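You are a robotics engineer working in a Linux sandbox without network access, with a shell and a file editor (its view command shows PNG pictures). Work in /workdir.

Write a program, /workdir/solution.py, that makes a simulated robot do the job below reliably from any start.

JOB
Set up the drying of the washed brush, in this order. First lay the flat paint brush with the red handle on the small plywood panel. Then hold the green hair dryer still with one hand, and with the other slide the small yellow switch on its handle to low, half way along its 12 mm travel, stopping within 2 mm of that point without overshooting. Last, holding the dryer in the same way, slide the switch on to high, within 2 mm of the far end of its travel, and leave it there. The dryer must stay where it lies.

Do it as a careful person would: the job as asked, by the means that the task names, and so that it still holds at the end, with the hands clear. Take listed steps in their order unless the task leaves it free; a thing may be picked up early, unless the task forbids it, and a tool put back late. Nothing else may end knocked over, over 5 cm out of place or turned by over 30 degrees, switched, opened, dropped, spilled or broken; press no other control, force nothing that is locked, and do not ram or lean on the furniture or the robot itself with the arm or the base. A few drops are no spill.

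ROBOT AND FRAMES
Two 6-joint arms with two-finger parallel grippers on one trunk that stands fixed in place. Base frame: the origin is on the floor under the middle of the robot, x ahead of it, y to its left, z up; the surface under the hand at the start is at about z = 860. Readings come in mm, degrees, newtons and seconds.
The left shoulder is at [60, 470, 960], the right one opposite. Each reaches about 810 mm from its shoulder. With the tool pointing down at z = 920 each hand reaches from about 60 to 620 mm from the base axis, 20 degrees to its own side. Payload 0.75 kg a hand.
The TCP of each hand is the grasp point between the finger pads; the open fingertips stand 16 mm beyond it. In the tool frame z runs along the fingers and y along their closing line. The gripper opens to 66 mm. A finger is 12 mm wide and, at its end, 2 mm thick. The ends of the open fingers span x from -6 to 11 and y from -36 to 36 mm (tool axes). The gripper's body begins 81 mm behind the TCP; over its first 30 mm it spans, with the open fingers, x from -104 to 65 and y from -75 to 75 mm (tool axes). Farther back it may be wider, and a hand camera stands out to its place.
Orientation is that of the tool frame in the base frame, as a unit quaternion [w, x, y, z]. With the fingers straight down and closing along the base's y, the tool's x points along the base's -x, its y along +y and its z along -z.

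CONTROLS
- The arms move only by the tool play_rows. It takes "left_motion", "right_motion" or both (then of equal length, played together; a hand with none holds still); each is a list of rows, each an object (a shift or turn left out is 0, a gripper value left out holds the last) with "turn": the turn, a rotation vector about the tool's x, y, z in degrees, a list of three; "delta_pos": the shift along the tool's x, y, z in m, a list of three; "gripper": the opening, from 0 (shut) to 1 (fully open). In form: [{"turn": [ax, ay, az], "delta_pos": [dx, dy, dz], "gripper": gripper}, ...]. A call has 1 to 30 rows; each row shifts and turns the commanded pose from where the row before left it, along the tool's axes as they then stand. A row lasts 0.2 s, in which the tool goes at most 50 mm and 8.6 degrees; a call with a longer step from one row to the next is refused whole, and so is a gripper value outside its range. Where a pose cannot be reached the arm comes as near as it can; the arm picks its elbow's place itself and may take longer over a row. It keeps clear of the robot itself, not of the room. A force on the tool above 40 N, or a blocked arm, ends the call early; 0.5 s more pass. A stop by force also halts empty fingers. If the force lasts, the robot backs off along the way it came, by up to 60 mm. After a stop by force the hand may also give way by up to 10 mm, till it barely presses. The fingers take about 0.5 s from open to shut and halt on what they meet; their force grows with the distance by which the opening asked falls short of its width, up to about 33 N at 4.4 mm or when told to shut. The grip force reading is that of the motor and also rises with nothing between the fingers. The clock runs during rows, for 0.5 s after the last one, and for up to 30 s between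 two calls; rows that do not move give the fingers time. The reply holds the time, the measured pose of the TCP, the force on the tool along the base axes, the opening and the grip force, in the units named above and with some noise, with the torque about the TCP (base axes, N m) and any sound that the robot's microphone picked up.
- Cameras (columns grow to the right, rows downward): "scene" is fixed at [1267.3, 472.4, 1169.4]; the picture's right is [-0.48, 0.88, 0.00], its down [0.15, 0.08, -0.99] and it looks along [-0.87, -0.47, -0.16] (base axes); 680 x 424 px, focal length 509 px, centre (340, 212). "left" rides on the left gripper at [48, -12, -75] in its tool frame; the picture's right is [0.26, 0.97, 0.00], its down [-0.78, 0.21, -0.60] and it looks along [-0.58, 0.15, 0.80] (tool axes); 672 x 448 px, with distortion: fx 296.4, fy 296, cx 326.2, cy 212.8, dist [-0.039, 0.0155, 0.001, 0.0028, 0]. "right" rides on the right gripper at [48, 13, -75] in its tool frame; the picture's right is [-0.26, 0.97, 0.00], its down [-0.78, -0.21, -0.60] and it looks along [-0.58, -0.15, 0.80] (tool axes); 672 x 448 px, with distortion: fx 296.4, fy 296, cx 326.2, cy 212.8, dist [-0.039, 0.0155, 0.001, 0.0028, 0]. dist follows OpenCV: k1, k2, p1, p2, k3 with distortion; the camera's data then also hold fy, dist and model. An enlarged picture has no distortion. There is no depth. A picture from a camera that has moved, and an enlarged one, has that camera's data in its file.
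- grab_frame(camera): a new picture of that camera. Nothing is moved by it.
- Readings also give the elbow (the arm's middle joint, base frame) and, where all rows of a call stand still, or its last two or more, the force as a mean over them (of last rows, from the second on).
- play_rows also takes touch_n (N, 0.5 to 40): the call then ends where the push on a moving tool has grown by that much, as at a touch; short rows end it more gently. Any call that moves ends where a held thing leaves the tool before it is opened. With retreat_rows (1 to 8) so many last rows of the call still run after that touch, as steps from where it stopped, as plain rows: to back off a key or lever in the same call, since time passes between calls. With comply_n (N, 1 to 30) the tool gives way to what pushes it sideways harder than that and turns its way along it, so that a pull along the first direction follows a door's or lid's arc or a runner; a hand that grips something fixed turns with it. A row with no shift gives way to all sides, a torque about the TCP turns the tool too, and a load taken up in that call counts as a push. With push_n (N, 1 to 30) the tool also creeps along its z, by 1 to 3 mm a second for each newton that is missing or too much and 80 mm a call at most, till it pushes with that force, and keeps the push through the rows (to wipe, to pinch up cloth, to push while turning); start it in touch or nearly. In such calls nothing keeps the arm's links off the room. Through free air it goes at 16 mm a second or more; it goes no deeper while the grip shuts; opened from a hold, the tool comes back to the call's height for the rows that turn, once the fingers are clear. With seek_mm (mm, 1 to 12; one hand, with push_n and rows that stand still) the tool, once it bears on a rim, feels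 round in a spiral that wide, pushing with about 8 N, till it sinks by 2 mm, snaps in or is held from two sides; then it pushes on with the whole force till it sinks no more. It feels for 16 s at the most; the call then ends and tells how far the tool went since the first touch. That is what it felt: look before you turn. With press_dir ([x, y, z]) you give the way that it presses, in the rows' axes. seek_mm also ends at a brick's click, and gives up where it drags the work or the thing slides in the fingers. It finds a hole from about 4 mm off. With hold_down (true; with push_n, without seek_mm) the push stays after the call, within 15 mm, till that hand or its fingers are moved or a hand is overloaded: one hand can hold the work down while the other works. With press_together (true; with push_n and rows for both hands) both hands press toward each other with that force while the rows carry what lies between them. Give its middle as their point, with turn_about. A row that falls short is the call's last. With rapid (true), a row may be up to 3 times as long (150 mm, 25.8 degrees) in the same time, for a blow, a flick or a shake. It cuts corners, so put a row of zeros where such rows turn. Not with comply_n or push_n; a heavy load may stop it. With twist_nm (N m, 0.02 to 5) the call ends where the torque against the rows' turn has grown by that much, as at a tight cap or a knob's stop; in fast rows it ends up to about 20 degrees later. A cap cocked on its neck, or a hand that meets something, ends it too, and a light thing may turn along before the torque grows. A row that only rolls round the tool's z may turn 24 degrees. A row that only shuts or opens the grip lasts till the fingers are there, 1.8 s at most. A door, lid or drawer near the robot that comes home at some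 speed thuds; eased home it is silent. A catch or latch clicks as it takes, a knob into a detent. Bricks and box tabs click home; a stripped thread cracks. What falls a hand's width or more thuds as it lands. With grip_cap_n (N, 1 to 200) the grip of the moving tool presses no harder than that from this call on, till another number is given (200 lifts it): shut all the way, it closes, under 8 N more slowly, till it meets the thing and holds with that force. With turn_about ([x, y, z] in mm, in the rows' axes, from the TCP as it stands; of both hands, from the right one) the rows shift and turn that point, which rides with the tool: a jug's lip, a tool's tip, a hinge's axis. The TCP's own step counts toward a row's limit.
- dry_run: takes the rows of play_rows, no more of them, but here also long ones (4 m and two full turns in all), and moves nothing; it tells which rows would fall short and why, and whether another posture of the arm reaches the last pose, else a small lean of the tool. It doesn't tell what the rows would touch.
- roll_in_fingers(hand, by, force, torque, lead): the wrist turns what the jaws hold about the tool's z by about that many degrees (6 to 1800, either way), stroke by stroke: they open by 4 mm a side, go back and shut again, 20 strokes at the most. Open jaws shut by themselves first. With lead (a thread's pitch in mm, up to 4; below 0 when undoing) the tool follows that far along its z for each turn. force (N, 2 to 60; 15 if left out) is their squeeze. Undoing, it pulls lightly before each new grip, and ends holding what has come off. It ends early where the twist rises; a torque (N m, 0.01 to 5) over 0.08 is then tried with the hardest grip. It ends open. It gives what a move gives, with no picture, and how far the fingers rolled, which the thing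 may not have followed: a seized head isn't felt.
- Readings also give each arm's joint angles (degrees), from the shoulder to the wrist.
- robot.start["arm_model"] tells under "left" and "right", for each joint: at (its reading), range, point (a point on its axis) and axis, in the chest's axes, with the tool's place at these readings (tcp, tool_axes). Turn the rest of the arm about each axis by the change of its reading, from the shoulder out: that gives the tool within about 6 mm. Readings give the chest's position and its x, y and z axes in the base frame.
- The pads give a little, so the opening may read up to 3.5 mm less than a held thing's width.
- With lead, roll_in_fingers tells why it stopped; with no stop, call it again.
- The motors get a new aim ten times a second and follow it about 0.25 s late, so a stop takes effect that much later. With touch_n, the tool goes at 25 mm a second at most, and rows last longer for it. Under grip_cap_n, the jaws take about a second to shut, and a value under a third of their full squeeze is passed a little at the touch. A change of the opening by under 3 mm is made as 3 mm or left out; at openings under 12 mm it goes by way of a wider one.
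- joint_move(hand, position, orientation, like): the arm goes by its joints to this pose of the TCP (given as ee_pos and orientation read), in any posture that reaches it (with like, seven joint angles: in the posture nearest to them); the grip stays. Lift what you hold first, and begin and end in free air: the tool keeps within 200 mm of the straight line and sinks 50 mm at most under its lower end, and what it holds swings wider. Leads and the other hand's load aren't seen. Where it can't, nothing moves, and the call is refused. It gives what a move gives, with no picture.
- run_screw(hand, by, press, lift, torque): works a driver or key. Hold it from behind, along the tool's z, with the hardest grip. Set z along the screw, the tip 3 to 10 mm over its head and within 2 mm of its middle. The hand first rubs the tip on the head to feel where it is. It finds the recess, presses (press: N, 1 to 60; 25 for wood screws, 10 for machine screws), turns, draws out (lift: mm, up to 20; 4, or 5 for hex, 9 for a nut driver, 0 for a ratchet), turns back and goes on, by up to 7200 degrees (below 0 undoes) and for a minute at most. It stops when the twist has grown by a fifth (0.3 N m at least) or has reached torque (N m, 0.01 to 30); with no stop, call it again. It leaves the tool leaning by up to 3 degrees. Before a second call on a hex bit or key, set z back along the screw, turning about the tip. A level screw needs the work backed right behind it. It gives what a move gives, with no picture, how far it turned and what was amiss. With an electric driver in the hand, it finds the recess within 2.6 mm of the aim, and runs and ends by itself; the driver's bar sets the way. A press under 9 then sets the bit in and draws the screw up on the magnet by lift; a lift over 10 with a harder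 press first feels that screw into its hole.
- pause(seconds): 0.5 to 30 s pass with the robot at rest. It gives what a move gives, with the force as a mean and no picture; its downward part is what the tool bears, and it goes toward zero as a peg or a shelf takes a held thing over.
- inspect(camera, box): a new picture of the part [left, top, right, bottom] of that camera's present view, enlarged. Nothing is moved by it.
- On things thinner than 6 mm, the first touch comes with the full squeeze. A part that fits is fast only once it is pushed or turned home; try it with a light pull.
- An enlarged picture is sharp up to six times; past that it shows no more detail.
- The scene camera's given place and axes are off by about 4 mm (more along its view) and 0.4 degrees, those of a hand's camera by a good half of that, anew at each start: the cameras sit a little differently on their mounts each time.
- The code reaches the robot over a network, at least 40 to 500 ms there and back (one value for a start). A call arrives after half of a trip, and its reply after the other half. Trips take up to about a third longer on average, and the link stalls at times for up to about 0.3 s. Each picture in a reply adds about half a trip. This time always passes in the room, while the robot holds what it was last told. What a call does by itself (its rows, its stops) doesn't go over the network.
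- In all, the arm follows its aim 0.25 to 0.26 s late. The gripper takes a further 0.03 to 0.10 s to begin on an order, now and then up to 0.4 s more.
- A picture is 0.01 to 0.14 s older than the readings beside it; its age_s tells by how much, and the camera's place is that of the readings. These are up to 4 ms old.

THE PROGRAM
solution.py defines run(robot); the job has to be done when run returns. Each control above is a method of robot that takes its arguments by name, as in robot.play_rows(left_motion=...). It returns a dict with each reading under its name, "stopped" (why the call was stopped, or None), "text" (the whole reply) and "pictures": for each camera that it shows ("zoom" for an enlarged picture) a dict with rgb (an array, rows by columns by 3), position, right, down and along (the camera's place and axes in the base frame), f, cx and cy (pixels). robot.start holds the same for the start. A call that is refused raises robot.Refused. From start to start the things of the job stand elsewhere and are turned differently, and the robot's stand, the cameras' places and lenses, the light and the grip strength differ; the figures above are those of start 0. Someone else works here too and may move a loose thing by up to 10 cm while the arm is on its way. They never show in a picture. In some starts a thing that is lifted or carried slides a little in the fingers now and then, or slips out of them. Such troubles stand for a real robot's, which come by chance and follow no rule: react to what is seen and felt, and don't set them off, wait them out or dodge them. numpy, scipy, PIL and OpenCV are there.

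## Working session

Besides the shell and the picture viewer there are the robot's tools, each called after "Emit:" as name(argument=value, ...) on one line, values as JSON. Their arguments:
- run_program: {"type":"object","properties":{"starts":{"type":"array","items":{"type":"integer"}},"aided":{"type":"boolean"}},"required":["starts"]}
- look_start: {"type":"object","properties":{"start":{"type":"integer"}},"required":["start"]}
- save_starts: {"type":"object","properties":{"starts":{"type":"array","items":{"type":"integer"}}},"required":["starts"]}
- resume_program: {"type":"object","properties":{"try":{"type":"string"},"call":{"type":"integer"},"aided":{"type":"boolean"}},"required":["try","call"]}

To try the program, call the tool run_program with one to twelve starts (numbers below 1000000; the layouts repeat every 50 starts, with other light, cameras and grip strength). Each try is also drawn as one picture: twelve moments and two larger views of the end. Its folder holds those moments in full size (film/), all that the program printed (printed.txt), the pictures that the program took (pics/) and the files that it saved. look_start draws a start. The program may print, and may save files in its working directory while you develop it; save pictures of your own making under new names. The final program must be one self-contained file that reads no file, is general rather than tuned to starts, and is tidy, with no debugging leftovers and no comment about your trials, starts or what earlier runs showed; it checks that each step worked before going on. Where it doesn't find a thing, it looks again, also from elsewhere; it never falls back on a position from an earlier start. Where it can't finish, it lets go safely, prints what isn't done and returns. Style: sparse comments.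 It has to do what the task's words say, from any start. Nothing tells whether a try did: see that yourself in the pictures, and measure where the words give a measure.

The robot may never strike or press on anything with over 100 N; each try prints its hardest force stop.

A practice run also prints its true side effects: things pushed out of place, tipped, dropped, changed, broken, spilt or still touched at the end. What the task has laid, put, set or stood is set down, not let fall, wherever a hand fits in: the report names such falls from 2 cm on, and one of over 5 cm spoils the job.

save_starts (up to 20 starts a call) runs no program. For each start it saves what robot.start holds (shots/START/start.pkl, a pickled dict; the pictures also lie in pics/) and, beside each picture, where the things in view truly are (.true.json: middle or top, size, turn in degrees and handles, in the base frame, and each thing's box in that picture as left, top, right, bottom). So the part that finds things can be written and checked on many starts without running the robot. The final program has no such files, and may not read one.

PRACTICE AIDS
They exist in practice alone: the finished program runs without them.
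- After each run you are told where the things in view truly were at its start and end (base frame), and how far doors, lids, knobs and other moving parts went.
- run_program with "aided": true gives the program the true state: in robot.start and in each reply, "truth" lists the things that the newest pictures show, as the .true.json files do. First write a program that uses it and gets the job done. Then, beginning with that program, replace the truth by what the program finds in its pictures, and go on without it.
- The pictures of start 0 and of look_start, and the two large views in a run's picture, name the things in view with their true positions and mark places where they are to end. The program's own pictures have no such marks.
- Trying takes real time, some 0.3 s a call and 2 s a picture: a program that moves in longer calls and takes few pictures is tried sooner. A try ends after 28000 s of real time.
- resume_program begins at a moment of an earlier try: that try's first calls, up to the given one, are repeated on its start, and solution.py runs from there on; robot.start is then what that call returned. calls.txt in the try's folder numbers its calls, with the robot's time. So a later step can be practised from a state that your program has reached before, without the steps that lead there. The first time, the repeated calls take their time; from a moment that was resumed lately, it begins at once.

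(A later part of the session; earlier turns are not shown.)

```bash
cd /workdir; cat src/g_switch.py src/h_main.py dev/dbg.py
```

```text
# ---------------------------------------------------------------- the switch

CATCH, LOW, HIGH = 3.5, 6.0, 12.0
TIP_HEIGHT, RUN_UP, ASTRIDE, GRIP_STEP = 3.0, 4.0, 44.0, 3.1


class Hold:
    """A way to hold the dryer: the tool in its frame, and the width that the fingers pinch (0 if they press down, shut)."""

    def __init__(self, cost, tool, width):
        self.cost, self.tool, self.width, self.opening = cost, tool, width, width and OPEN

    def way_in(self, dryer):
        pose = dryer @ self.tool
        if self.width:
            return [pose.back(90), pose.back(40), pose]
        return [pose.back(60).shifted(45 * Z), pose.shifted(40 * Z), pose]


def holds(arm, dryer):
    for facing, lean, roll in itertools.product((0, 180), range(-20, 71, 10), range(-45, 46, 15)):
        R = rot(X, roll) @ rot(Y, -lean) @ rot(Z, facing) @ DOWN
        yield Hold(abs(lean - 30) / 40 + abs(roll) / 40 + facing / 180, Pose((-106, BARREL_Y, BARREL_Z) - R @ (3.7, 0, 5), R), 54)
    for facing, lean, roll in itertools.product((90, -90), range(10, 61, 10), (-16, -8, 0, 8, 16)):
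        R = rot(Y, roll) @ rot(X, lean) @ rot(Z, facing) @ DOWN
        yield Hold(1 + abs(lean - 35) / 40 + abs(roll) / 15, Pose((0, -70, BARREL_Z) - R @ (3.7, 0, 6), R), 38)
    for cost, top in press_points(arm, dryer):
        for aside, lean, facing in itertools.product((-50, -25, 0, 25, 50), (20, 35, 50, 60, 68, 74, 79), range(0, 360, 90)):
            R = rot(Z, heading(top - arm.shoulder) + aside) @ rot(Y, -lean) @ rot(Z, facing) @ DOWN
            low = min(fingers(0, 0)[0][2] @ R.T, key=lambda point: point[2])
            tip = np.r_[(R @ (3.7, 0, 16))[:2], low[2]]
            blind = facing == 180 and lean > 60
            yield Hold(7 + cost + lean / 50 + (facing > 0) + 6 * blind, dryer.inv @ Pose(top - tip, R), 0)


def press_points(arm, dryer):
    """Places on top of the dryer; a press costs more where it rocks the dryer or bears on the barrel's flank."""
    firm = (-110, -30) if dryer.R[2, 0] > 0.07 else (-20, 25)
    flank = unit(dryer.R[:, 1] * [1, 1, 0]) * np.sign(dryer.inv(arm.shoulder)[1] - BARREL_Y)
    for x, off in [(x, 0) for x in (26, 10, -12, -35, -60, -85, -118)] + [(26, 0.3), (-120, 0.35)]:
        radius = np.interp(x, *np.transpose(BARREL[::-1]))
        rocks = np.clip(max(firm[0] - x, x - firm[1]) / 5, 0, 6)
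        yield rocks + 8 * off, dryer((x, BARREL_Y, BARREL_Z)) + radius * unit(Z + off * flank)
    yield 1, dryer((0, -76, 0))


class Push:
    """A way to stand astride the switch, so that the finger behind it pushes as the grip closes while the arm rests."""

    def __init__(self, facing, yaw, pitch, aside):
        R = rot(Z, yaw) @ rot(X, pitch) @ rot(Y, aside) @ rot(Z, facing) @ DOWN
        self.side, self.opening, self.narrowest = -np.sign(R[1, 1]), ASTRIDE, 15 + abs(yaw) / 6
        finger = np.vstack([fingers(0, d, d)[int(self.side < 0)][2] for d in range(8)])
        height = finger @ R[2] - min(finger @ R[2])
        low = finger[height < 3.5] @ R.T
        self.lead = np.array([low[:, 0].mean(), low[:, 1].max(), low[:, 2].min()]) @ R
        stroke = -self.side * R[:, 1]
        at = (0, SWITCH_BACK, TIP_HEIGHT) - RUN_UP * stroke - 4 * stroke * [1, 0, 1]
        self.tool = Pose(at - R @ self.tip(ASTRIDE), R)
        points = self.tool(np.vstack([cloud for d in range(0, 64, 6) for _, _, cloud in fingers(ASTRIDE, d, d)]))
        radius = np.interp(points[:, 0], *np.transpose(BARREL[::-1]))
        self.gap = min(np.hypot(points[:, 1] - BARREL_Y, points[:, 2] - BARREL_Z) - radius)
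        steep = unit(self.tool((48, 0, -75)))[2]
        self.cost = (yaw / 16) ** 2 + pitch / 5 + (aside / 30) ** 2 + max(0, 0.7 - steep) * 8 + max(0, 8 - self.gap) / 2

    def tip(self, width):
        return self.lead + self.side * width / 2 * Y

    def way_in(self, dryer):
        return [(dryer @ self.tool).back(mm) for mm in (95, 40, 0)]


PUSHES = [push for push in itertools.starmap(Push, itertools.product(
    (0, 180), range(-24, 25, 8), (0, 5, 10), range(-56, 57, 8))) if push.gap > 3]


class SwitchJob:
    def __init__(self, robot):
        self.robot, self.dryer = robot, robot.dryer
        self.holder = self.slider = self.hold = self.push = self.seen = None
        self.slide, self.width, self.low, self.high = 0.0, ASTRIDE, None, None
        self.failed, self.flank = [], []

    def run(self):
        for _ in range(6):
            try:
                self.plan()
                self.take_hold()
                self.reach_switch()
                if self.low is None:
                    self.set_low()
                self.set_high()
                return
            except Failed as trouble:
                print(f'Switch: {trouble}.')
                if self.holder:
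                    self.failed.append(self.push if self.slider.width < OPEN - 5 else self.hold)
            finally:
                self.let_go()
        raise Failed('the switch could not be set')

    def let_go(self):
        if self.holder:
            for arm, width in ((self.slider, ASTRIDE - 4), (self.holder, self.hold.opening)):
                attempt(lambda: self.robot.withdraw(arm, width))
                attempt(lambda: self.robot.park(arm))
                arm.jaws(OPEN)
        self.holder = self.slider = None

    def plan(self):
        """Looks at the dryer with both hands, so that they agree on its place, and shares out the work."""
        robot, dryer = self.robot, self.dryer
        robot.spot(dryer)
        robot.survey(dryer, 300, robot.right, robot.left)
        options = [option for arm in (robot.left, robot.right) for option in self.pairs(arm)]
        if not options:
            raise Failed('the two hands cannot both reach the dryer')
        _, self.holder, self.hold, self.push = min(options, key=lambda option: option[0])
        self.slider = self.holder.other

    def feasible(self, arm, ways):
        """The ways that an arm can take, best first, with their costs and the arm's balls along them."""
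        options = []
        for way in ways:
            postures = arm.postures(way.way_in(self.dryer.pose))
            if postures:
                balls = [arm.balls(q, way.opening) for q in postures]
                gap = min(self.robot.room(each, ('dryer',)) for each in balls)
                if gap > 5:
                    restless = isinstance(way, Push) * max(0, 42 - postures[-1][2]) / 4
                    again = sum(np.less(way.tool.gap(other.tool), (20, 20)).all() for other in self.failed)
                    cost = way.cost + max(map(arm.strain, postures)) + max(0, 20 - gap) / 5 + restless + 2 * again
                    options.append((cost, way, balls))
        return sorted(options, key=lambda option: option[0])

    def pairs(self, holder):
        pushes = self.feasible(holder.other, PUSHES)[:150]
        if pushes:
            swept = np.vstack([np.vstack(balls) for _, _, balls in pushes])
            for cost, hold, balls in self.feasible(holder, holds(holder, self.dryer.pose))[:150]:
                apart = ball_gaps(swept, balls[-1]).reshape(len(pushes), -1).min(1)
                costs = cost + np.array([option[0] for option in pushes]) + np.maximum(0, 40 - apart) / 6 + 1e3 * (apart < 15)
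                if costs.min() < 1e3:
                    yield costs.min(), holder, hold, pushes[costs.argmin()][1]

    def take_hold(self):
        robot, arm, hold = self.robot, self.holder, self.hold
        robot.park(self.slider)
        seen = self.dryer.pose
        robot.go(arm, arm.postures(hold.way_in(seen))[0])
        seen = robot.track(arm, self.dryer, seen, 8, 2)
        arm.settle(hold.way_in(seen)[1], 3)
        seen = robot.track(arm, self.dryer, seen, 4, 1)
        if hold.width:
            arm.settle(seen @ hold.tool, 1.2)
            arm.jaws(0, 16)
            self.check_hold()
        else:
            arm.jaws(0)
            arm.settle(hold.way_in(seen)[1], 2)
            if not arm.lower(seen @ hold.tool, 7, 22):
                raise Failed('the fingers do not bear on the dryer')

    def check_hold(self):
        if abs(self.holder.width - self.hold.width) > 7:
            raise Failed('the fingers do not hold the dryer')

    def reach_switch(self):
        robot, arm, push = self.robot, self.slider, self.push
        self.seen = self.dryer.pose
        self.grip(ASTRIDE)
        robot.go(arm, arm.postures(push.way_in(self.seen))[0])
        self.seen = robot.track(arm, self.dryer, self.seen, 8, 2)
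        self.watch(7)
        arm.settle(push.way_in(self.seen)[1], 3)
        self.watch(4)

    def step_up(self, closer):
        """Sets the pushing fingertip a little behind the switch, lower than its top, with no push stored in the arm."""
        arm, push = self.slider, self.push
        self.grip(ASTRIDE - closer - (self.slide if self.low else 0))
        goal = push.tool.shifted((ASTRIDE - self.width) / 2 * Y)
        for back, mm in ((14, 2.5), (0, 1.8), (0, 1.5), (0, 1.5)):
            arm.settle((self.seen @ goal).back(back), mm)
            self.watch(4)
            x, y, z = self.tip() - goal(push.tip(self.width))
            if abs(x) < 2.5 and abs(y) < 2.5 and z < 2:
                break
        else:
            raise Failed('the finger does not get behind the switch')
        forward = unit(self.seen.R[:, 1] * [1, 1, 0])
        stored = (arm.aim.p - arm.reading.p) @ forward
        if stored > 3:
            arm.nudge((2 - stored) * forward)
            self.watch(4)

    def watch(self, reach):
        """Measures the dryer's pose and the switch's travel in an enlarged picture."""
        view = self.slider.see(self.seen(block((-26, 26), (-14, 34), (0,))))
        wide = self.width > ASTRIDE - 5
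        prior = near(self.seen, 4, (1 if wide else 0.1, 1, 1))
        for astray in (0, 5, -5) if wide else (0,):
            fit = Fit(view, DRYER, self.seen @ Pose(astray * Y), prior, (reach, reach / 2), self.slide)
            fits = [Fit(view, DRYER, fit.pose, prior, (2, 1, 0.5), slide) for slide in (fit.slide, 0, 4, 8, 12)]
            fit = max(fits, key=lambda fit: fit.count.get('yellow', 0) + fit.count.get('plate', 0))
            plate = fit.shows('plate', 12, 0.5) or fit.shows('plate', 30, 0.35) or not wide
            if fit.shows('yellow', 12) and plate and -1 < fit.slide < HIGH + 2:
                shift = self.creep(view, fit)
                self.seen, self.slide = fit.pose @ Pose(shift * Y), fit.slide - shift
                return
        raise Failed('the switch is not in sight')

    def creep(self, view, fit):
        """While the fingers hide both ends of the switch's plate, the barrel's flank tells how far the dryer gives way."""
        x, y, _ = np.vstack([pair[0] for pair in fit.pairs]).T
        ends_show = ((abs(y - 7) > 18.9) & (abs(x) < 7.9)).sum() > 2
        if ends_show:
            points = fit.pose.inv(np.vstack([part[1] for part in outline(view, DRYER, fit.pose, fit.slide)]))
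            self.flank = points[(points[:, 1] > 38) & (abs(points[:, 0]) > 20.5)]
        if not len(self.flank):
            return 0
        shifts, clear = flank_shifts(view, fit.pose, self.flank)
        if ends_show:
            self.flank = (self.flank + shifts[:, None] * Y)[clear]
        return 0 if ends_show or clear.sum() < 2 else np.median(shifts[clear])

    def tip(self):
        return self.seen.inv(self.slider.pose(self.push.tip(self.width)))

    def gap(self):
        return SWITCH_BACK + self.slide - self.tip()[1]

    def grip(self, width):
        if abs(width - self.slider.width) > 1.5:
            self.slider.jaws(width)
        self.width = width

    def push_to(self, least, lunge=0):
        """Closes the grip by its smallest steps, looking after each, till the switch is that far."""
        self.check_hold()
        start, step = self.seen, max(self.gap() + min(self.gap(), GRIP_STEP), GRIP_STEP)
        for _ in range(5 if lunge else 12):
            if self.slide > least or self.seen.gap(start)[0] > 8 or self.gap() < -5:
                break
            if lunge:
                self.slider.nudge(lunge * self.seen.R[:, 1])
            if self.width - GRIP_STEP >= self.push.narrowest:
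                self.grip(max(self.width - step, self.push.narrowest))
            elif not lunge:
                break
            step = GRIP_STEP
            self.watch(4)

    def let_rest(self):
        ahead = self.tip()[1] + self.width / 2 - self.push.tool(self.push.tip(0))[1]
        self.grip(max(ASTRIDE - 2 * max(ahead, 0), min(self.width + 7, ASTRIDE)))
        self.robot.link.call('pause', seconds=2.5)
        self.watch(4)

    def ease_to_low(self):
        """Eases off once the switch is over its catch, since the push stored in the arm would fling it past low."""
        for _ in range(3):
            self.push_to(LOW - 1.1 if self.slide > CATCH else CATCH + 0.2)
            if not CATCH < self.slide < LOW - 1.1:
                break
            self.grip(self.width + 7)
            self.watch(4)

    def set_low(self):
        for closer in (0, 1.5, 2.5, 1, 3):
            self.step_up(closer)
            self.ease_to_low()
            self.let_rest()
            if self.slide > LOW - 1.4:
                self.low = self.slide
                print(f'The switch rests at {self.low:.1f} mm.')
                return
        raise Failed('the switch does not stay at low')

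    def set_high(self):
        for least in (9, 10, 11):
            if self.slide < HIGH - 1.2:
                if self.tip()[2] > TIP_HEIGHT + 2 or least > 9:
                    self.step_up(0)
                self.push_to(least, 1.5)
                self.let_rest()
        self.grip(ASTRIDE - 4)
        self.slider.nudge(-30 * self.slider.pose.R[:, 2])
        self.watch(4)
        if self.slide < HIGH - 1.7:
            raise Failed('the switch does not stay at high')
        self.high = self.slide
        print(f'The switch rests at {self.high:.1f} mm.')


# ---------------------------------------------------------------- the job

def run(robot):
    robot = Robot(robot)
    brush, switch = BrushJob(robot), SwitchJob(robot)
    try:
        attempt(robot.look_round)
        brush.run()
        switch.run()
    except Failed as trouble:
        print(f'Stopped, as {trouble}.')
        brush.recover(afresh=True)
    steps = {'the brush on the panel': brush.laid, 'the switch to low': switch.low and abs(switch.low - LOW) <= 2,
             'the switch to high': switch.high}
    undone = [step for step, done in steps.items() if not done]
    print(f'Not done: {", ".join(undone)}.' if undone else 'Done: the brush lies on the panel and the dryer runs on high.')
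import pickle, time
np.set_printoptions(precision=1, suppress=True, linewidth=200)
LOG, TRUTH, BRIEF = [], {}, []
import builtins
_DBG = open('dbg.txt', 'w')
def print(*a, **k):
    builtins.print(*a, file=_DBG, flush=True)
    if not str(a[0]).startswith(' ') or 'stopped' in str(a[0]): BRIEF.append('c%d ' % NCALL[0] + ' '.join(map(str, a))[:200])
_call = Link.call
NCALL = [0]
def _logged(self, name, **kw):
    r = _call(self, name, **kw); NCALL[0] += 1
    TRUTH.update({t['name']: t for t in r.get('truth', [])})
    if r.get('stopped'): print('   [stopped]', NCALL[0], r['stopped'][:90])
    if 'sound' in r.get('text', '').lower() or 'heard' in r.get('text', '').lower(): print('   [sound]', NCALL[0], [l for l in r['text'].split('\n') if 'sound' in l.lower() or 'heard' in l.lower()])
    if r.get('pictures'):
        pic = dict(list(r['pictures'].values())[0]); pic['jpg'] = cv2.imencode('.jpg', pic.pop('rgb'), [1, 97])[1]
        LOG.append(dict(cam=kw['camera'], zoom=name == 'inspect', pic=pic, state={k: v for k, v in self.last.items() if k not in ('pictures', 'text', 'truth', 'arm_model')}, truth=dict(TRUTH)))
    return r
Link.call = _logged
def true_poses(T):
    out={}
    if 'paint brush' in T: b=T['paint brush']; out['brush']=Pose(b['centre'],rot(Z,b['yaw']))
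    if 'plywood painting panel' in T: b=T['plywood painting panel']; out['panel']=Pose(np.add(b['centre'],[0,0,9]),rot(Z,b['yaw']))
    if 'hair dryer' in T:
        b=T['hair dryer']; rock=0 if b['tilt']<=8 else math.sqrt(b['tilt']**2-7.8**2)
        R=rot(Z,b['yaw'])@rot(X,7.7)@rot(Y,-rock); out['dryer']=Pose(np.array(b['centre'])+R@[41.6,-13,16],R)
    return out
_init = Link.__init__
def _init2(self, robot):
    _init(self, robot); TRUTH.update({t['name']: t for t in robot.start.get('truth', [])})
Link.__init__ = _init2
def _draw(view, shape, fit):
    im = (255 * (np.clip(view.sharp, 0, 255) / 255.) ** 0.75).astype(np.uint8); im[view.hidden > 0] = im[view.hidden > 0] // 2 + np.array([0, 0, 60], np.uint8)
    if fit:
        for c, P, n in outline(view, shape, fit.pose, fit.slide):
            for u in view.project(P): cv2.circle(im, tuple(int(k) for k in u * 8), 6, (255, 0, 255), -1, cv2.LINE_AA, 3)
    return im
NFIT = [0]
def _report(tag, name, view, shape, fit):
    NFIT[0] += 1
    cv2.imwrite('f%03d_%s_%s.jpg' % (NFIT[0], tag, name), _draw(view, shape, fit)[..., ::-1])
    t = true_poses(TRUTH).get(name)
    if fit is None: print('  f%03d c%d %s %s NONE' % (NFIT[0], NCALL[0], tag, name)); return
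    if view.f > 500 and name == 'dryer' and tag == 'fit' and min(fit.share.get('yellow', 0), fit.share.get('plate', 0)) > 0.65: return
    print('  f%03d c%d %s %s' % (NFIT[0], NCALL[0], tag, name), fit.pose.p, '%.1f' % fit.pose.yaw, 'up', np.degrees(fit.pose.R[2, :2]), 'err', t and t.twist(fit.pose), {k: (v, round(fit.share[k], 2)) for k, v in fit.count.items()}, flush=True)
_find = Thing.find
INFIND = [0]
def _find2(self, view, *a):
    INFIND[0] = 1
    try: f = _find(self, view, *a)
    finally: INFIND[0] = 0
    _report('find', self.name, view, self.shape, f); return f
Thing.find = _find2
_fit = Fit.__init__
FITS = []
def _fit2(self, view, shape, *a, **k):
    _fit(self, view, shape, *a, **k)
    name = 'brush' if shape is BRUSH else 'dryer' if shape is DRYER else 'panel' if shape is PANEL else None
    if name and not INFIND[0]: FITS.append((name, view, shape, self))
Fit.__init__ = _fit2
def _reporting(cls, name):
    f = getattr(cls, name)
    def g(self, *a, **k):
        FITS.clear(); r = None
        try:
            r = f(self, *a, **k); return r
        finally:
            pose = r or getattr(self, 'seen', None)
            if FITS: _report('fit', *max(FITS, key=lambda t: 1e4 * (t[3].pose is pose) + sum(t[3].count.values())))
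    setattr(cls, name, g)
_reporting(Robot, 'track'); _reporting(SwitchJob, 'watch')
def _trace(cls, name, after=None):
    f = getattr(cls, name)
    def g(self, *a, **k):
        t = time.process_time(); c = NCALL[0]
        r = f(self, *a, **k)
        print(' %s c%d-%d %.1fs' % (name, c, NCALL[0], time.process_time() - t), after(self, r, *a, **k) if after else '', flush=True)
        return r
    setattr(cls, name, g)
_trace(Arm, 'settle', lambda s, r, goal, *a, **k: f'{s.name} miss {s.pose.twist(goal)} lag {s.aim.twist(s.reading)[:3]}')
_trace(Arm, 'lower', lambda s, r, *a, **k: f'{s.name} {r} tip {s.pose([3.7, 0, 16])} F {s.read("force")}')
_trace(Arm, 'jaws', lambda s, r, *a, **k: f'{s.name} {a} w {s.width} F {s.read("grip_force")}')
_trace(Robot, 'learn', lambda s, r, arm, t, seen: f'{r} {arm.name} {t.name} L {s.left.offsets} R {s.right.offsets} up {np.degrees(t.pose.R[2, :2])} err {true_poses(TRUTH).get(t.name, Pose()).twist(t.pose)} lens {arm.lens.p} {arm.calibrated}')
_trace(Robot, 'go', lambda s, r, arm, q: f'{arm.name} {q} miss {arm.pose.twist(arm.tool(q))[:3]} w {arm.width}')
def _sw(s, r, *a):
    t = TRUTH.get('hair dryer switch', {}); d = TRUTH.get('hair dryer', {})
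    return f"w {s.width:.1f}/{s.slider.width} tip {s.tip()} s {s.slide:.2f} true {t.get('now')} off {s.tip()[1] - s.slide:.1f} dryer {d.get('centre')} {d.get('yaw')} {d.get('tilt')}"
_trace(SwitchJob, 'watch', _sw)
_trace(SwitchJob, 'plan', lambda s, r: f'holder {s.holder.name} w {s.hold.width} cost {s.hold.cost:.1f} at {s.hold.tool.p} z {s.hold.tool.R[:, 2]} push {s.push.cost:.1f} x {s.push.tool.R[:, 0]} z {s.push.tool.R[:, 2]}')
_trace(SwitchJob, 'push_to', lambda s, r, *a: len(a) == 1 and BRIEF.append('(%.1f)' % s.slide))
_trace(SwitchJob, 'let_rest', lambda s, r, *a: BRIEF.append('s=%.1f/%s' % (s.slide, TRUTH.get('hair dryer switch', {}).get('now'))))
_trace(SwitchJob, 'take_hold', lambda s, r: BRIEF.append('hold %s %d/%.0f' % (s.holder.name, s.hold.width, s.holder.width)))
_trace(BrushJob, 'check_laid', lambda s, r: BRIEF.append('laid c%d' % NCALL[0]))
_slides = slides
def slides(*a):
    r = _slides(*a); print('  slides', [(round(c, 1), x, m.p[:2].round(), round(m.yaw)) for c, x, m in r[:3]]); return r
_straddle = BrushJob.straddle
def straddle(self, arm, x, grip):
    print('  straddle', x, grip.R[:, 2]); r = _straddle(self, arm, x, grip); BRIEF.append('x%d/%.0f' % (x, arm.width)); return r
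BrushJob.straddle = straddle
_trace(BrushJob, 'slide_clear', lambda s, r, *a: (BRIEF.append('slid' if r else 'NOSLIDE'), r))
_trace(BrushJob, 'take', lambda s, r, arm, end, seen: (BRIEF.append(f'{arm.name} {end}'), f'{arm.name} {end} in hand {arm.held.inv([3.7, 0, 16])}', 'true', arm.pose([3.7, 0, 16]) - true_poses(TRUTH).get('brush', Pose()).p))
_cord = find_cord
def find_cord(view, brush, dryer):
    C = _cord(view, brush, dryer); im = _draw(view, BRUSH, None); NFIT[0] += 1
    for u in view.project(brush(np.c_[C.real, C.imag, 0 * C.real][1:])): cv2.circle(im, tuple(int(k) for k in np.clip(u, -1e4, 1e4) * 8), 10, (0, 255, 0), -1, cv2.LINE_AA, 3)
    cv2.imwrite('f%03d_cord.jpg' % NFIT[0], im[..., ::-1]); print('  f%03d cord gap %.1f' % (NFIT[0], brush_gaps(C).min()), {x: round(float(finger_room(C, x))) for x in PLACES})
    if brush_gaps(C).min() < 40: BRIEF.append('g%.0f' % brush_gaps(C).min())
    return C
_run = run
def run(robot):
    try: _run(robot)
    finally:
        pickle.dump(LOG, open('log.pkl', 'wb')); builtins.print(' | '.join(BRIEF))
```

```bash
cd /workdir; cat src/b_shapes.py src/c_vision.py
```

```text
# ---------------------------------------------------------------- shapes: lists of (colour, layer, convex points)

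def rounded(a, b, r, n=5):
    t = np.linspace(0, np.pi / 2, n)
    return np.vstack([np.c_[sa * (a - r) + r * np.cos(t + k * np.pi / 2), sb * (b - r) + r * np.sin(t + k * np.pi / 2)]
                      for k, (sa, sb) in enumerate([(1, 1), (-1, 1), (-1, -1), (1, -1)])])


def block(xs, ys, zs):
    return np.array(list(itertools.product(xs, ys, zs)), float)


def slices(sections, axis):
    return np.vstack([np.insert(outline, axis, at, axis=1) for at, outline in sections])


# The dryer's frame lies on the handle's top, under the switch at off: y along the slide, x to the barrel's rear.
BARREL_Y, BARREL_Z = 79.0, -16.0
BARREL = [(43.5, 34.8), (29.5, 38.9), (-2.4, 40), (-23.5, 39.2), (-73.4, 29.1), (-101.8, 25.9), (-126.5, 24.5)]
SWITCH_BACK = -6.5
DRYER_SLOPE = 7.9


def dryer_shape():
    t = np.linspace(0, 2 * np.pi, 48, endpoint=False)
    rings = [(x, np.c_[BARREL_Y + r * np.cos(t), BARREL_Z + r * np.sin(t)]) for x, r in BARREL]
    section = rounded(19.1, 15.9, 11.3)
    handle = [(y, section * k + [0, -15.9]) for y, k in ((50, 1), (-20, 1), (-81.5, 1), (-89.6, 0.835), (-93, 0.45))]
    knob = [(z, rounded(6.03 - i, 6.52 - i, 2.14 - i, 4)) for z, i in ((0.9, 2.1), (1.5, 0.62), (2.9, 0), (5.9, 0),
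                                                                         (6.75, 0.16), (7.45, 0.62), (7.9, 1.3), (8.05, 2.1))]
    return [('yellow', 2, slices(knob, 2)), ('plate', 1, block((-8, 8), (-12, 26), (0, 0.8))),
            ('green', 0, slices(handle, 1))] + [('green', 3, slices(rings[a:b], 0)) for a, b in ((0, 5), (4, 6), (5, 7))]


HANDLE = [(-110.5, 2.4), (-108.3, 7), (-105.2, 10.3), (-100, 13.1), (-90.4, 14.6), (-80.7, 15.3), (-71, 15), (-61.3, 13.85),
          (-42, 10.8), (-29, 9.75), (-22.5, 10.6), (-13, 14.35), (-3.2, 18.9), (6.5, 21.8), (16.4, 23.8)]


def half_width(x):
    return np.interp(x, *np.transpose(HANDLE), right=25.3)


def brush_gaps(places):
    """How far places, as x + iy in the brush's frame, lie outside its outline."""
    return np.maximum(abs(places.real) - 110, abs(places.imag) - half_width(places.real))


def brush_shape():
    cuts = [(x, rounded(w, min(w, 7.2), min(w, 6.5), 4)) for x, w in HANDLE]
    return [('red', 0, slices(cuts[a:b], 0)) for a, b in ((0, 9), (8, 10), (9, 11), (10, 12), (11, 15))] + [
        ('steel', 0, slices([(x, rounded(25.3, 8.3, 6)) for x in (17.5, 54)], 0)),
        ('bristle', 0, slices([(x, rounded(25.5, 7, 3)) for x in (54, 110.3)], 0))]


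DRYER, BRUSH = dryer_shape(), brush_shape()
PANEL = [('wood', 0, block((-125, 125), (-100, 100), (-18, 0)))]


def fingers(width, length=25, start=0):
    """The two wedges of the gripper in the tool frame, from their tips back."""
    return [('finger', 0, np.array([[x, side * (width / 2 + y), 16 - d] for d in (start, length)
                                    for x in (8.7 + 0.18 * d, -1.2 - 0.35 * d) for y in (0.1 * d - 0.36, 1.25 + 0.53 * d)]))
            for side in (1, -1)]


# For keeping clear, things and arms are sets of balls: rows of x, y, z, radius.
DRYER_BALLS = np.array([(x, BARREL_Y, BARREL_Z, r) for x, r in ((15, 43), (-15, 41), (-45, 36), (-72, 31), (-92, 29), (-110, 29))]
                       + [(0, y, BARREL_Z, 19) for y in range(-78, 50, 18)], float)
PANEL_BALLS = np.array([(x, y, -9, 25) for x in range(-105, 106, 35) for y in range(-80, 81, 40)], float)
BRUSH_BALLS = np.array([(x, 0, 0, 12) for x in range(-100, -10, 20)]
                       + [(x, y, 0, 12) for x in range(0, 110, 25) for y in (-15, 15)], float)
FINGER_BALLS = [(3.5, 1.5, 11, 6), (3, 5, -3, 9), (2, 9, -22, 14), (2, 15, -50, 22)]
HAND_BALLS = np.array([(0, y, -88, 24) for y in (-56, -28, 0, 28, 56)] + [
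    (30, 0, -112, 26), (0, 0, -122, 38), (-52, 0, -130, 28), (-88, 0, -122, 28), (0, 0, -165, 38), (0, 0, -200, 40)], float)


def moved_balls(pose, balls):
    return np.c_[pose(balls[:, :3]), balls[:, 3]]


def ball_gaps(balls, others):
    return (np.linalg.norm(balls[:, None, :3] - others[:, :3], axis=2) - others[:, 3]).min(1) - balls[:, 3]


def box_gaps(balls, pose, low, high):
    local = pose.inv(balls[:, :3])
    return np.linalg.norm(local - np.clip(local, low, high), axis=1) - balls[:, 3]


# ---------------------------------------------------------------- pictures

ROUGH = {'bristle': 0.8, 'red': 0.3, 'green': 0.2, 'wood': 0.4}  # mm by which an outline may stray from its shape


def ramp(value, low, high):
    return np.clip((value - low) / (high - low), 0, 1).astype(np.float32)


def white_of(rgb):
    """The colour of the table's paper: the bright pixels, less those as yellow as the panel."""
    pixels = cv2.blur(rgb, (5, 5))[::3, ::3].reshape(-1, 3).astype(float) + 1
    pixels = pixels[(np.log(pixels[:, 1] / pixels[:, 2]) < 0.3) & (pixels.max(1) < 250)]
    return np.median(pixels[pixels[:, 1] >= np.percentile(pixels[:, 1], 75)], axis=0)


class View:
    """A picture without distortion, with its camera and a map of how well each pixel fits each colour."""

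    def __init__(self, picture, white, camera=None):
        rgb, self.f, self.centre = picture['rgb'], picture['f'], np.array([picture['cx'], picture['cy']])
        if 'dist' in picture:
            lens = np.array([[self.f, 0, picture['cx']], [0, picture['fy'], picture['cy']], [0, 0, 1]])
            plain = np.array([[self.f, 0, picture['cx']], [0, self.f, picture['cy']], [0, 0, 1]])
            maps = cv2.initUndistortRectifyMap(lens, np.float64(picture['dist']), None, plain, rgb.shape[1::-1], cv2.CV_32FC1)
            rgb = cv2.remap(rgb, *maps, cv2.INTER_CUBIC, borderMode=cv2.BORDER_REPLICATE)
        axes = np.column_stack([picture['right'], picture['down'], picture['along']])
        self.camera = camera or Pose(picture['position'], Rotation.from_matrix(axes).as_matrix())
        self.size = np.array(rgb.shape[1::-1])
        self.sharp = cv2.GaussianBlur(rgb.astype(np.float32), (0, 0), 0.6)
        soft = cv2.GaussianBlur(rgb.astype(np.float32), (0, 0), 1.1) / white.astype(np.float32)
        r, g, b = cv2.split(np.log(soft + 0.03))
        self.light = soft[..., 1]
        green, lit = ramp(g - r, 0.01, 0.11), ramp(soft.max(2), 0.06, 0.12)
        red = ramp(r - g, 0.25, 0.65) * ramp(g - b, 0.45, 0.3)
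        self.colour = {'green': green * lit, 'plate': 1 - green, 'yellow': ramp(g - b, 0.15, 0.55), 'red': red * lit,
                       'wood': ramp(g - b, 0.08, 0.28) * ramp(r - g, 0.04, 0.14) * lit * (1 - red),
                       'bristle': ramp(self.light, 0.5, 0.2), 'finger': ramp(self.light, 0.6, 0.3)}
        self.hidden = np.zeros(rgb.shape[:2], np.uint8)

    def project(self, points):
        local = self.camera.inv(points)
        return local[..., :2] / np.maximum(local[..., 2:], 1) * self.f + self.centre

    def on_plane(self, uv, z):
        ray = self.camera.R @ np.r_[(uv - self.centre) / self.f, 1]
        return self.camera.p + ray * (z - self.camera.p[2]) / min(ray[2], -1e-3)

    def hull(self, points):
        points = points[self.camera.inv(points)[:, 2] > 8]
        if len(points) < 3:
            return points[:0], np.zeros((0, 2))
        uv = self.project(points)
        order = cv2.convexHull(uv.astype(np.float32), returnPoints=False)[:, 0]
        return points[order], uv[order]

    def paint(self, clouds, scale=1.0):
        mask = np.zeros((self.size[::-1] * scale).astype(int), np.uint8)
        for points in clouds:
            uv = self.hull(points)[1]
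            if len(uv) > 2:
                cv2.fillConvexPoly(mask, np.clip(uv * scale * 8, -2e5, 2e5).astype(np.int32), 1, shift=3)
        return mask

    def hide(self, clouds, margin):
        self.hidden |= cv2.dilate(self.paint(clouds), np.ones((2 * margin + 1,) * 2, np.uint8))

    def hide_balls(self, balls):
        for (u, v), depth, r in zip(self.project(balls[:, :3]), self.camera.inv(balls[:, :3])[:, 2], balls[:, 3]):
            if depth > r + 10:
                cv2.circle(self.hidden, (int(u), int(v)), int(self.f * (r + 3) / depth), 1, -1)

    def box(self, points, margin):
        uv = self.project(points)
        low, high = uv.min(0), uv.max(0)
        size = self.size * np.clip(max((high - low + 2 * margin) / self.size), 1 / 6, 1)
        corner = np.clip((low + high - size) / 2, 0, self.size - size)
        return [int(v) for v in (*corner, *(corner + size))]


def sample(image, uv):
    uv = uv.astype(np.float32)
    return cv2.remap(image, uv[..., 0], uv[..., 1], cv2.INTER_LINEAR, borderMode=cv2.BORDER_REPLICATE)


def within(polygon, uv):
    if len(polygon) < 3:
        return np.zeros(len(uv), bool)
    edge, rel = np.roll(polygon, -1, 0) - polygon, uv[:, None] - polygon
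    return (edge[:, 0] * rel[..., 1] - edge[:, 1] * rel[..., 0] >= 0).all(1)


def placed(shape, pose, slide=0.0):
    return [pose(points + slide * Y * (colour == 'yellow')) for colour, _, points in shape]


def outline(view, shape, pose, slide):
    """Per part, the points of its outline that ought to show, and the outline's normals in the picture."""
    hulls = [view.hull(points) for points in placed(shape, pose, slide)]
    for k, ((colour, layer, _), (corners, uv)) in enumerate(zip(shape, hulls)):
        if colour not in view.colour or len(uv) < 3:
            continue
        edge = np.roll(uv, -1, 0) - uv
        length = np.linalg.norm(edge, axis=1) + 1e-9
        ends = np.cumsum(length)
        at = np.arange(0, ends[-1], np.clip(ends[-1] / 80, 2, 8))
        i = np.searchsorted(ends, at, 'right')
        share = (1 - (ends[i] - at) / length[i])[:, None]
        depth = view.camera.inv(corners)[:, 2:]
        j = (i + 1) % len(uv)
        share = share * depth[i] / (share * depth[i] + (1 - share) * depth[j])
        points = corners[i] + share * (corners[j] - corners[i])
        normals = np.c_[edge[i, 1], -edge[i, 0]] / length[i, None]
        pixels = view.project(points)
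        keep = ((pixels > 4) & (pixels < view.size - 5)).all(1)
        keep[keep] = view.hidden[tuple(pixels[keep].round().astype(int).T[::-1])] == 0
        for m, (_, other_layer, _) in enumerate(shape):
            if m != k and (other_layer >= layer or shape[m][0] == colour):
                keep[keep] = ~within(hulls[m][1], (pixels + 1.5 * normals)[keep])
        if keep.any():
            yield colour, points[keep], normals[keep]


def find_edges(view, colour, pixels, normals, reach, pitch):
    """How far along each normal the colour ends, and whether it does; it may fade over some eight steps of the pitch."""
    steps = np.arange(-reach - 10 * pitch, reach + 10.01 * pitch, pitch)
    lines = pixels[:, None] + steps[:, None] * normals[:, None]
    total = np.cumsum(sample(view.colour[colour], lines), axis=1)
    fall = (2 * total[:, 8:-8] - total[:, :-16] - total[:, 16:]) / 8
    best = np.argmax(fall * (1 - 0.3 * (steps[8:-8] / (reach + 1)) ** 2), axis=1)
    rows = np.arange(len(pixels))[:, None]
    near = best[:, None] + 8 + np.arange(-3, 6)
    contrast = np.linalg.norm(np.gradient(sample(view.sharp, lines), axis=1), axis=2)[rows, near]
    weight = np.maximum(contrast - 0.7 * contrast.max(1, keepdims=True), 0) + 1e-9
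    offset = (steps[near] * weight).sum(1) / weight.sum(1)
    covered = sample(view.hidden, (pixels + offset[:, None] * normals)[:, None])[:, 0]
    return offset, (fall[rows[:, 0], best] > 0.4) & (covered == 0)


class Fit:
    """Fits a shape's pose, and the slide of its switch, to the edges in a view."""

    def __init__(self, view, shape, pose, prior, reaches, slide=0.0):
        self.view, self.shape, self.pose, self.slide = view, shape, pose, slide
        for reach in reaches:
            self.match(reach)
            for _ in range(3):
                self.step(prior)
        self.match(reaches[-1])

    def match(self, reach):
        view, self.pairs, hits = self.view, [], {}
        for colour, points, normals in outline(view, self.shape, self.pose, self.slide):
            pixels, per_mm = view.project(points), view.f / view.camera.inv(points)[:, 2].mean()
            pitch = np.clip(0.6 * per_mm, 0.5, 1.25) if colour == 'green' and per_mm < 4.5 else 0.5
            offset, found = find_edges(view, colour, pixels, normals, int(np.clip(reach * per_mm, 2, 90)), pitch)
            close = abs(offset) < 1.5 + 0.01 * math.sqrt(view.f * per_mm) + 0.15 * per_mm
            hits.setdefault(colour, []).extend(found & close)
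            sliding = Y * (colour == 'yellow')
            own = self.pose.inv(points[found]) - self.slide * sliding
            spread = math.hypot(0.5, ROUGH.get(colour, 0.08) * per_mm, 0.15 * reach * per_mm)
            self.pairs.append((own, sliding, normals[found], (pixels + offset[:, None] * normals)[found], spread))
        self.count = {colour: int(np.sum(hit)) for colour, hit in hits.items()}
        self.share = {colour: float(np.mean(hit)) for colour, hit in hits.items()}

    def moved(self, x):
        return self.pose.twisted(x[:6]), self.slide + x[6]

    def step(self, prior):
        def errors(x):
            pose, slide = self.moved(x)
            misses = [((self.view.project(pose(own + slide * sliding)) - seen) * normals).sum(1) / spread
                      for own, sliding, normals, seen, spread in self.pairs]
            return np.concatenate(misses + [prior(pose)])

        now = errors(np.zeros(7))
        slope = np.column_stack([(errors(0.01 * e) - now) / 0.01 for e in np.eye(7)])
        n = sum(len(pair[0]) for pair in self.pairs)
        weight = np.ones(len(now))
        weight[:n] = 0.3 / (1 + (now[:n] / 2) ** 2) ** 2
        normal = slope.T @ (slope * weight[:, None]) + np.eye(7) * 0.002
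        self.pose, self.slide = self.moved(-np.linalg.solve(normal, slope.T @ (weight * now)))

    def shows(self, colour, count, share=0.6):
        return self.count.get(colour, 0) >= count and self.share[colour] >= share


class Thing:
    """A thing that lies on the table: its shape, main colour, height and slope, and how far it may rock to one side."""

    def __init__(self, name, shape, colour, height, slope=0.0, rock=0.0):
        self.name, self.shape, self.colour, self.height, self.slope, self.rock = name, shape, colour, height, slope, rock
        corners = np.vstack([points for _, _, points in shape])
        self.middle = (corners.min(0) + corners.max(0)) / 2
        self.pose = self.mark = None

    def lying(self, x, y, yaw):
        return Pose((x, y, TABLE + self.height), rot(Z, yaw) @ rot(X, self.slope) @ rot(Y, -self.rock / 2))

    def resting(self, pose):
        return self.lying(*pose.p[:2], heading(pose.R[:, 1]) - 90)

    def prior(self, tilt, height):
        def errors(pose):
            off = to_vector(self.resting(pose).R.T @ pose.R)
            return [off[0] / tilt, off[1] / math.hypot(tilt, self.rock / 2), (pose.p[2] - TABLE - self.height) / height]
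        return errors

    def guesses(self, view):
        """Rough poses, best first, from the overlap of the shape with patches of its colour."""
        mask = ((view.colour[self.colour] > 0.6) & (view.hidden == 0)).astype(np.uint8)
        mask = cv2.morphologyEx(mask, cv2.MORPH_OPEN, np.ones((3, 3), np.uint8))
        mask = cv2.morphologyEx(mask, cv2.MORPH_CLOSE, np.ones((9, 9), np.uint8))
        count, labels, stats, centres = cv2.connectedComponentsWithStats(cv2.dilate(mask, np.ones((7, 7), np.uint8)))
        clouds = [points[::max(1, len(points) // 50) | 1] for colour, _, points in self.shape if colour == self.colour]
        middle = np.vstack(clouds).mean(0)
        spots = {k: view.on_plane(centres[k], self.lying(0, 0, 0)(middle)[2]) for k in range(1, count) if stats[k, 4] > 120}
        spots = {k: p for k, p in spots.items() if 120 < p[0] < 900 and abs(p[1]) < 850}
        mask = mask * np.isin(labels, list(spots))
        seen = cv2.resize(mask.astype(np.float32), None, fx=0.5, fy=0.5, interpolation=cv2.INTER_AREA)
        clear = view.hidden[::2, ::2] == 0

        def overlap(x):
            pose = self.lying(x[0], x[1], x[2])
            pose = pose.shifted(-(pose.R @ middle) * [1, 1, 0])
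            drawn = (view.paint([pose(points) for points in clouds], 0.5) > 0) & clear
            both = seen[drawn].sum()
            return both / (seen.sum() + drawn.sum() - both + 1), pose

        def climb(x):
            best = overlap(x)
            for size in (24, 12, 6, 3):
                for _ in range(6):
                    steps = [sign * size * e for e in np.diag([1, 1, 0.7]) for sign in (1, -1)]
                    trial, step = max(((overlap(x + step), step) for step in steps), key=lambda t: t[0][0])
                    if trial[0] <= best[0]:
                        break
                    best, x = trial, x + step
            return best

        found = sorted((climb(np.array([*spots[k][:2], yaw])) for k in sorted(spots, key=lambda k: -stats[k, 4])[:2]
                        for yaw in range(0, 360, 45)), key=lambda f: -f[0])
        if spots and self.pose:
            found.insert(0, climb(np.array([*self.pose(middle)[:2], self.pose.yaw])))
        least = max([0.2] + [0.7 * score for score, _ in found])
        found = [pose for score, pose in found if score > least]
        return [pose for i, pose in enumerate(found) if not any(np.less(pose.gap(other), 15).all() for other in found[:i])][:5]

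    def find(self, view, tilt, height):
        fits = [Fit(view, self.shape, pose, self.prior(tilt, height), (12, 8, 5, 3, 2)) for pose in self.guesses(view)]
        fits = [fit for fit in fits if fit.shows(self.colour, 25, 0.45)]
        return max(fits, key=lambda fit: sum(fit.count.values()), default=None)


def near(pose, mm, degrees):
    return lambda other: np.r_[(other.p - pose.p) / mm, to_vector(pose.R.T @ other.R) / degrees]


def flank_shifts(view, dryer, points):
    """How far along the slide the sharpest edge lies from each point in the dryer's frame, and whether nothing hides it."""
    steps = np.arange(-3, 3, 0.05)
    lines = view.project(dryer(points[:, None] + steps[:, None] * Y))
    contrast = np.linalg.norm(np.gradient(sample(view.sharp, lines), axis=1), axis=2)
    weight = np.maximum(contrast - 0.7 * contrast.max(1, keepdims=True), 0) + 1e-9
    clear = ~sample(view.hidden, lines).any(1) & ((lines > 0) & (lines < view.size)).all((1, 2))
    return weight @ steps / weight.sum(1), clear


BENDS = np.array(list(itertools.product(np.sinh(np.linspace(-2.5, 2.5, 21)) / 28, repeat=2)))  # radians a step, near and far


def find_cord(view, brush, dryer):
    """Follows the thin dark line round the brush, also where it doesn't show; gives it as x + iy in the brush's frame."""
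    x, y = np.meshgrid(np.arange(-300, 301.0), np.arange(-300, 301.0))
    uv, grid = view.project(brush(np.dstack([x, y, 0 * x]))), x + 1j * y
    covered = (sample(view.hidden | view.paint(placed(DRYER, dryer)), uv) > 0) | ((uv < 0) | (uv > view.size)).any(2)
    light = sample(view.sharp[..., 0], uv) + 4
    light = np.where(covered, 0, light / np.percentile(light[~covered], 80)).astype(np.float32)

    def shows(places, ways):
        middle, left, right = (sample(light, np.dstack([p.real, p.imag]) + 300) for p in (places + k * ways for k in (0, 6j, -6j)))
        return ramp(np.minimum(left, right) - 1.3 * middle, 0.05, 0.3) - 2 * ramp(middle, 0.35, 0.55)

    def follow(place, way):
        line, total = [place], [0]
        for _ in range(80):
            ways = way * np.exp(1j * np.cumsum(np.repeat(BENDS, (6, 14), axis=1), axis=1))
            places = line[-1] + 4 * np.cumsum(ways, axis=1)
            scores = shows(places, ways)
            best = np.argmax(scores @ 0.93 ** np.arange(20) - 4 * abs(BENDS).sum(1))
            way = ways[best, 0]
            line.append(places[best, 0])
            total.append(total[-1] + scores[best, 0] - 0.05)
        return np.array(line[:np.flatnonzero(np.array(total) > max(total) - 0.6)[-1] + 1]), max(total)

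    cord, ways = np.array([1000j]), np.exp(1j * np.radians(np.arange(0, 180, 10)))
    for _ in range(4):
        starts = np.r_[0, grid[::2, ::2][((light > 0) & (light < 0.36) & (abs(brush_gaps(grid) - 75) < 65))[::2, ::2]]]
        scores = np.array([shows(starts[:, None] + np.arange(-12, 13, 3) * way, way).mean(1) for way in ways])
        way, k = np.unravel_index(scores.argmax(), scores.shape)
        if scores[way, k] < 0.7:
            break
        lines, totals = zip(*(follow(starts[k], sign * ways[way]) for sign in (1, -1)))
        cv2.polylines(light, [np.int32(np.c_[line.real, line.imag] + 300) for line in lines], False, 0, 12)
        if sum(totals) > 10:
            cord = np.concatenate([cord, *lines])
    return cord
```

```bash
cd /workdir; ls runs | tail -15; grep -n -E "plan|go c|settle|Switch|stopped|take_hold|lower" runs/041_start401/dbg.txt | sed -n 1,140p | cut -c1-220
```

```text
039_start7
039_start9
040_start34
041_start400
041_start401
041_start402
041_start403
041_start404
041_start405
041_start406
041_start407
041_start408
041_start409
041_start410
041_start411
3: go c1-2 0.0s right [  0.  -16.5  99.8  -0.   96.7  36.8] miss [-6.5  0.2  2.6] w 66.1
4: go c2-3 0.0s left [ -41.5   12.9   55.4    2.2   96.8 -127.8] miss [-3.   2.6  8.2] w 66.1
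7: go c4-5 0.0s left [ -55.2   29.8   69.8    3.9   20.4 -154.4] miss [-1.8 -2.9 -8.6] w 66.1
10: go c6-7 0.0s left [   0.   -16.5   99.8   -0.    96.7 -153.2] miss [-4.3 -2.5  5.4] w 66.1
11: go c7-8 0.0s right [36.2 23.4 51.7 -1.8 90.1 96.7] miss [1.9 1.  0.1] w 66.1
15: go c10-11 0.0s right [ 16.9  14.1  51.9  -2.4  99.2 128.3] miss [-5.2 -3.6 14.5] w 66.1
19: go c12-14 0.1s right [ 27.4  11.4  94.9 -19.5  71.7 -97. ] miss [-2.6  1.   8.9] w 66.1
20: settle c14-15 0.0s right miss [ 1.1  0.4  2.1 -0.1 -0.2 -0.1] lag [ 0.9 -1.2 -9.2]
22: settle c16-19 0.0s right miss [ 0.3 -0.1 -0.6  0.1  0.2  0. ] lag [0.2 2.5 5.7]
26: settle c22-22 0.0s right miss [ 0.8  1.7 -1.   0.4 -0.3  0.2] lag [-0.7  1.2  2.3]
27: lower c22-32 0.0s right True tip [ 469.2 -340.9  864.3] F [7.4, 6.4, 12.1]
30:   [stopped] 35 stopped in row 5 (right hand): the held thing left the tool; the commanded pose is now the
31:Brush: the right arm was stopped: stopped in row 5 (right hand): the held thing left the tool; the commanded pose is now the measured one.
33: go c38-39 0.0s right [  0.  -16.5  99.8  -0.   96.7 -98.3] miss [-4.3  1.1  1.5] w 65.7
35: go c40-41 0.0s right [  -1.3   12.3   54.5    2.4   98.4 -158.5] miss [4.1 1.  0. ] w 65.7
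39: go c42-43 0.0s right [ 32.3   8.5 100.9 -26.8  69.3 -88.2] miss [0.2 1.1 6.1] w 65.7
40: settle c43-46 0.0s right miss [ 0.6 -0.7  0.1  0.2 -0.1  0.1] lag [ -2.5  -1.4 -11.8]
42: settle c47-50 0.0s right miss [-0.4  0.2 -0.5 -0.1  0.3  0.4] lag [-0.4  2.5  7.7]
46: settle c53-54 0.0s right miss [-1.1  0.5 -1.5 -0.4  0.4 -0.1] lag [0.7 1.5 8.1]
47: lower c54-63 0.0s right True tip [ 463.1 -343.5  865.4] F [6.6, 6.4, 12.7]
50: go c66-68 0.2s right [30.7 29.7 78.1 26.7 69.1 91.4] miss [ 1.  -0.9 14.3] w 30.0
51: settle c68-69 0.0s right miss [-0.   0.3  2.9  0.3 -0.3  0.1] lag [ -0.8   0.4 -14.4]
52: go c69-70 0.0s left [ -51.1   26.3   67.1  -10.1   60.3 -158.2] miss [ 1.5 -4.2 -0.5] w 66.1
54: settle c71-72 0.0s left miss [ 2.2  0.4 -0.1  0.7  0.2  0.2] lag [-2.   2.1  1.1]
56: settle c73-76 0.0s left miss [ 0.3  0.3  0.   0.1  0.2 -0.1] lag [ 1.  -0.1  6.7]
58: settle c77-80 0.0s left miss [-0.7  1.3  0.2  0.3  0.3 -0. ] lag [1.4 0.5 7. ]
62: go c84-85 0.0s right [  0.  -16.5  99.8  -0.   96.7  94.4] miss [-4.6 -0.2 -0. ] w 66.1
63: go c85-87 0.8s left [-49.2  12.5 102.9  31.5  56.1  99.2] miss [-1.5 -0.3 -2.5] w 50.2
65: settle c88-89 0.0s left miss [-1.  -2.  -2.3  0.5 -0.2 -0. ] lag [2.1 2.2 3.3]
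66: lower c89-101 0.0s left True tip [420.9 200.2 882.5] F [-3.2, 2.5, 12.0]
68: go c105-106 0.0s left [  0.  -16.5  99.8  -0.   96.7 100. ] miss [-4.2 -2.2 12. ] w 66.1
70: go c107-108 0.0s left [-25.1  13.5  54.6  -2.2  97.  157.9] miss [ 2.6 -6.5  1.5] w 66.1
75: go c110-111 0.0s left [  0.  -16.5  99.8  -0.   96.7 158.2] miss [-0.7 -0.4  8.1] w 66.1
76: go c111-112 0.0s right [ 31.8   9.3  76.2  -1.2  64.5 152.4] miss [ 2.5  0.8 -1.4] w 66.1
79: go c113-114 0.0s right [  0.  -16.5  99.8  -0.   96.7 152. ] miss [-3.6  1.5  0.9] w 66.1
80: go c114-115 0.0s left [-47.9  44.9  33.9  -4.8  56.5 126.7] miss [-1.9 -5.  -2.1] w 66.1
83: plan c109-116 2.0s holder left w 0 cost 18.3 at [-133.5   67.2   15.1] z [ 0.7  0.6 -0.4] push 0.0 x [1. 0. 0.] z [ 0. -0. -1.]
84: go c116-117 0.0s left [ -46.4   43.3   64.3   13.9   -1.6 -103.8] miss [-2.5 -1.5 11.4] w 66.1
86:Switch: the left hand does not get to its place.
88: go c124-125 0.0s left [  0.  -16.5  99.8  -0.   96.7 -95.1] miss [-229.8  478.9  100.7] w 66.1
91: go c127-128 0.0s left [  0.  -16.5  99.8  -0.   96.7 -75.4] miss [-228.9  475.8  102. ] w 66.1
92: go c128-129 0.0s right [ 31.7   9.3  76.2  -1.2  64.5 152.4] miss [ 2.2  1.1 -1.2] w 66.1
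95: go c130-131 0.0s right [  0.  -16.5  99.8  -0.   96.7 152.4] miss [-3.7 -2.3  0.2] w 66.1
96: go c131-132 0.1s left [ -55.    30.3   68.5    3.7   21.2 -154.2] miss [  12.7  135.1 -105.5] w 66.1
100: plan c126-133 2.0s holder left w 0 cost 10.2 at [  9. -83.  16.] z [-0.6  0.6 -0.5] push 2.9 x [-0.8 -0.4  0.4] z [-0.4 -0.2 -0.9]
101: go c133-134 0.0s left [-36.2  43.7  55.6 -53.   39.1  65.5] miss [ 121.9  196.3 -170.1] w 66.1
103:Switch: the left hand does not get to its place.
105: go c137-139 0.1s left [  0.  -16.5  99.8  -0.   96.7  56.2] miss [ 4.1 -0.  26.6] w 66.1
108: go c141-142 0.0s right [ 31.6   9.4  76.1  -1.2  64.5 152.4] miss [ 3.8  2.5 -1.5] w 66.1
111: go c143-144 0.0s right [  0.  -16.5  99.8  -0.   96.7 152.6] miss [-2.   0.8  2.3] w 66.1
112: go c144-145 0.0s left [-47.7  37.3  51.5  -5.7  46.5  98. ] miss [-0.9 -4.6 -0.9] w 66.1
115: plan c140-146 2.5s holder left w 0 cost 18.3 at [-128.1   61.6   15. ] z [ 0.7  0.6 -0.4] push 0.0 x [1. 0. 0.] z [ 0. -0. -1.]
116: go c146-147 0.0s left [-47.2  43.5  64.3 -12.1  -1.8 102. ] miss [ 0.3 -0.7 -4.7] w 66.1
118: settle c148-150 0.0s left miss [ 2.4 -1.6 -0.2  0.3 -0.3  0.5] lag [-0.8  0.8 -0.2]
121: settle c152-153 0.0s left miss [ 1.  -0.9  1.4  0.1 -0.4  0.1] lag [-0.5  1.1 -1. ]
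122: lower c153-184 0.1s left True tip [ 606.8 -119.9  915. ] F [-5.8, 19.1, 14.4]
123: take_hold c146-184 0.9s None
125: go c185-187 0.1s right [ 29.   31.9  51.1  -4.7  90.6 -61. ] miss [ 2.4  3.4 -0.8] w 44.1
128: settle c189-191 0.0s right miss [ 0.4  1.1 -2.  -0.3 -0.2 -0.4] lag [-2.9 -1.9  2.7]
130: settle c192-194 0.0s right miss [-1.4 -0.8 -1.2 -0.2  0.   0.3] lag [0.4 1.6 6.4]
132: settle c195-208 0.0s right miss [ 0.3 -1.1 -1.1 -0.1 -0.1 -0.3] lag [-1.4  3.  -0.2]
134: settle c209-212 0.0s right miss [-0.3  0.4  0.4  0.1  0.1  0.1] lag [-0.8 -0.3 -4.5]
180: go c255-259 0.2s right [  0.  -16.5  99.8  -0.   96.7 -61.1] miss [-5.5  6.4 36.4] w 40.3
182: go c262-264 0.1s left [  0.  -16.5  99.8  -0.   96.7  44. ] miss [ 9.6 -3.3 20.5] w 0.0
```

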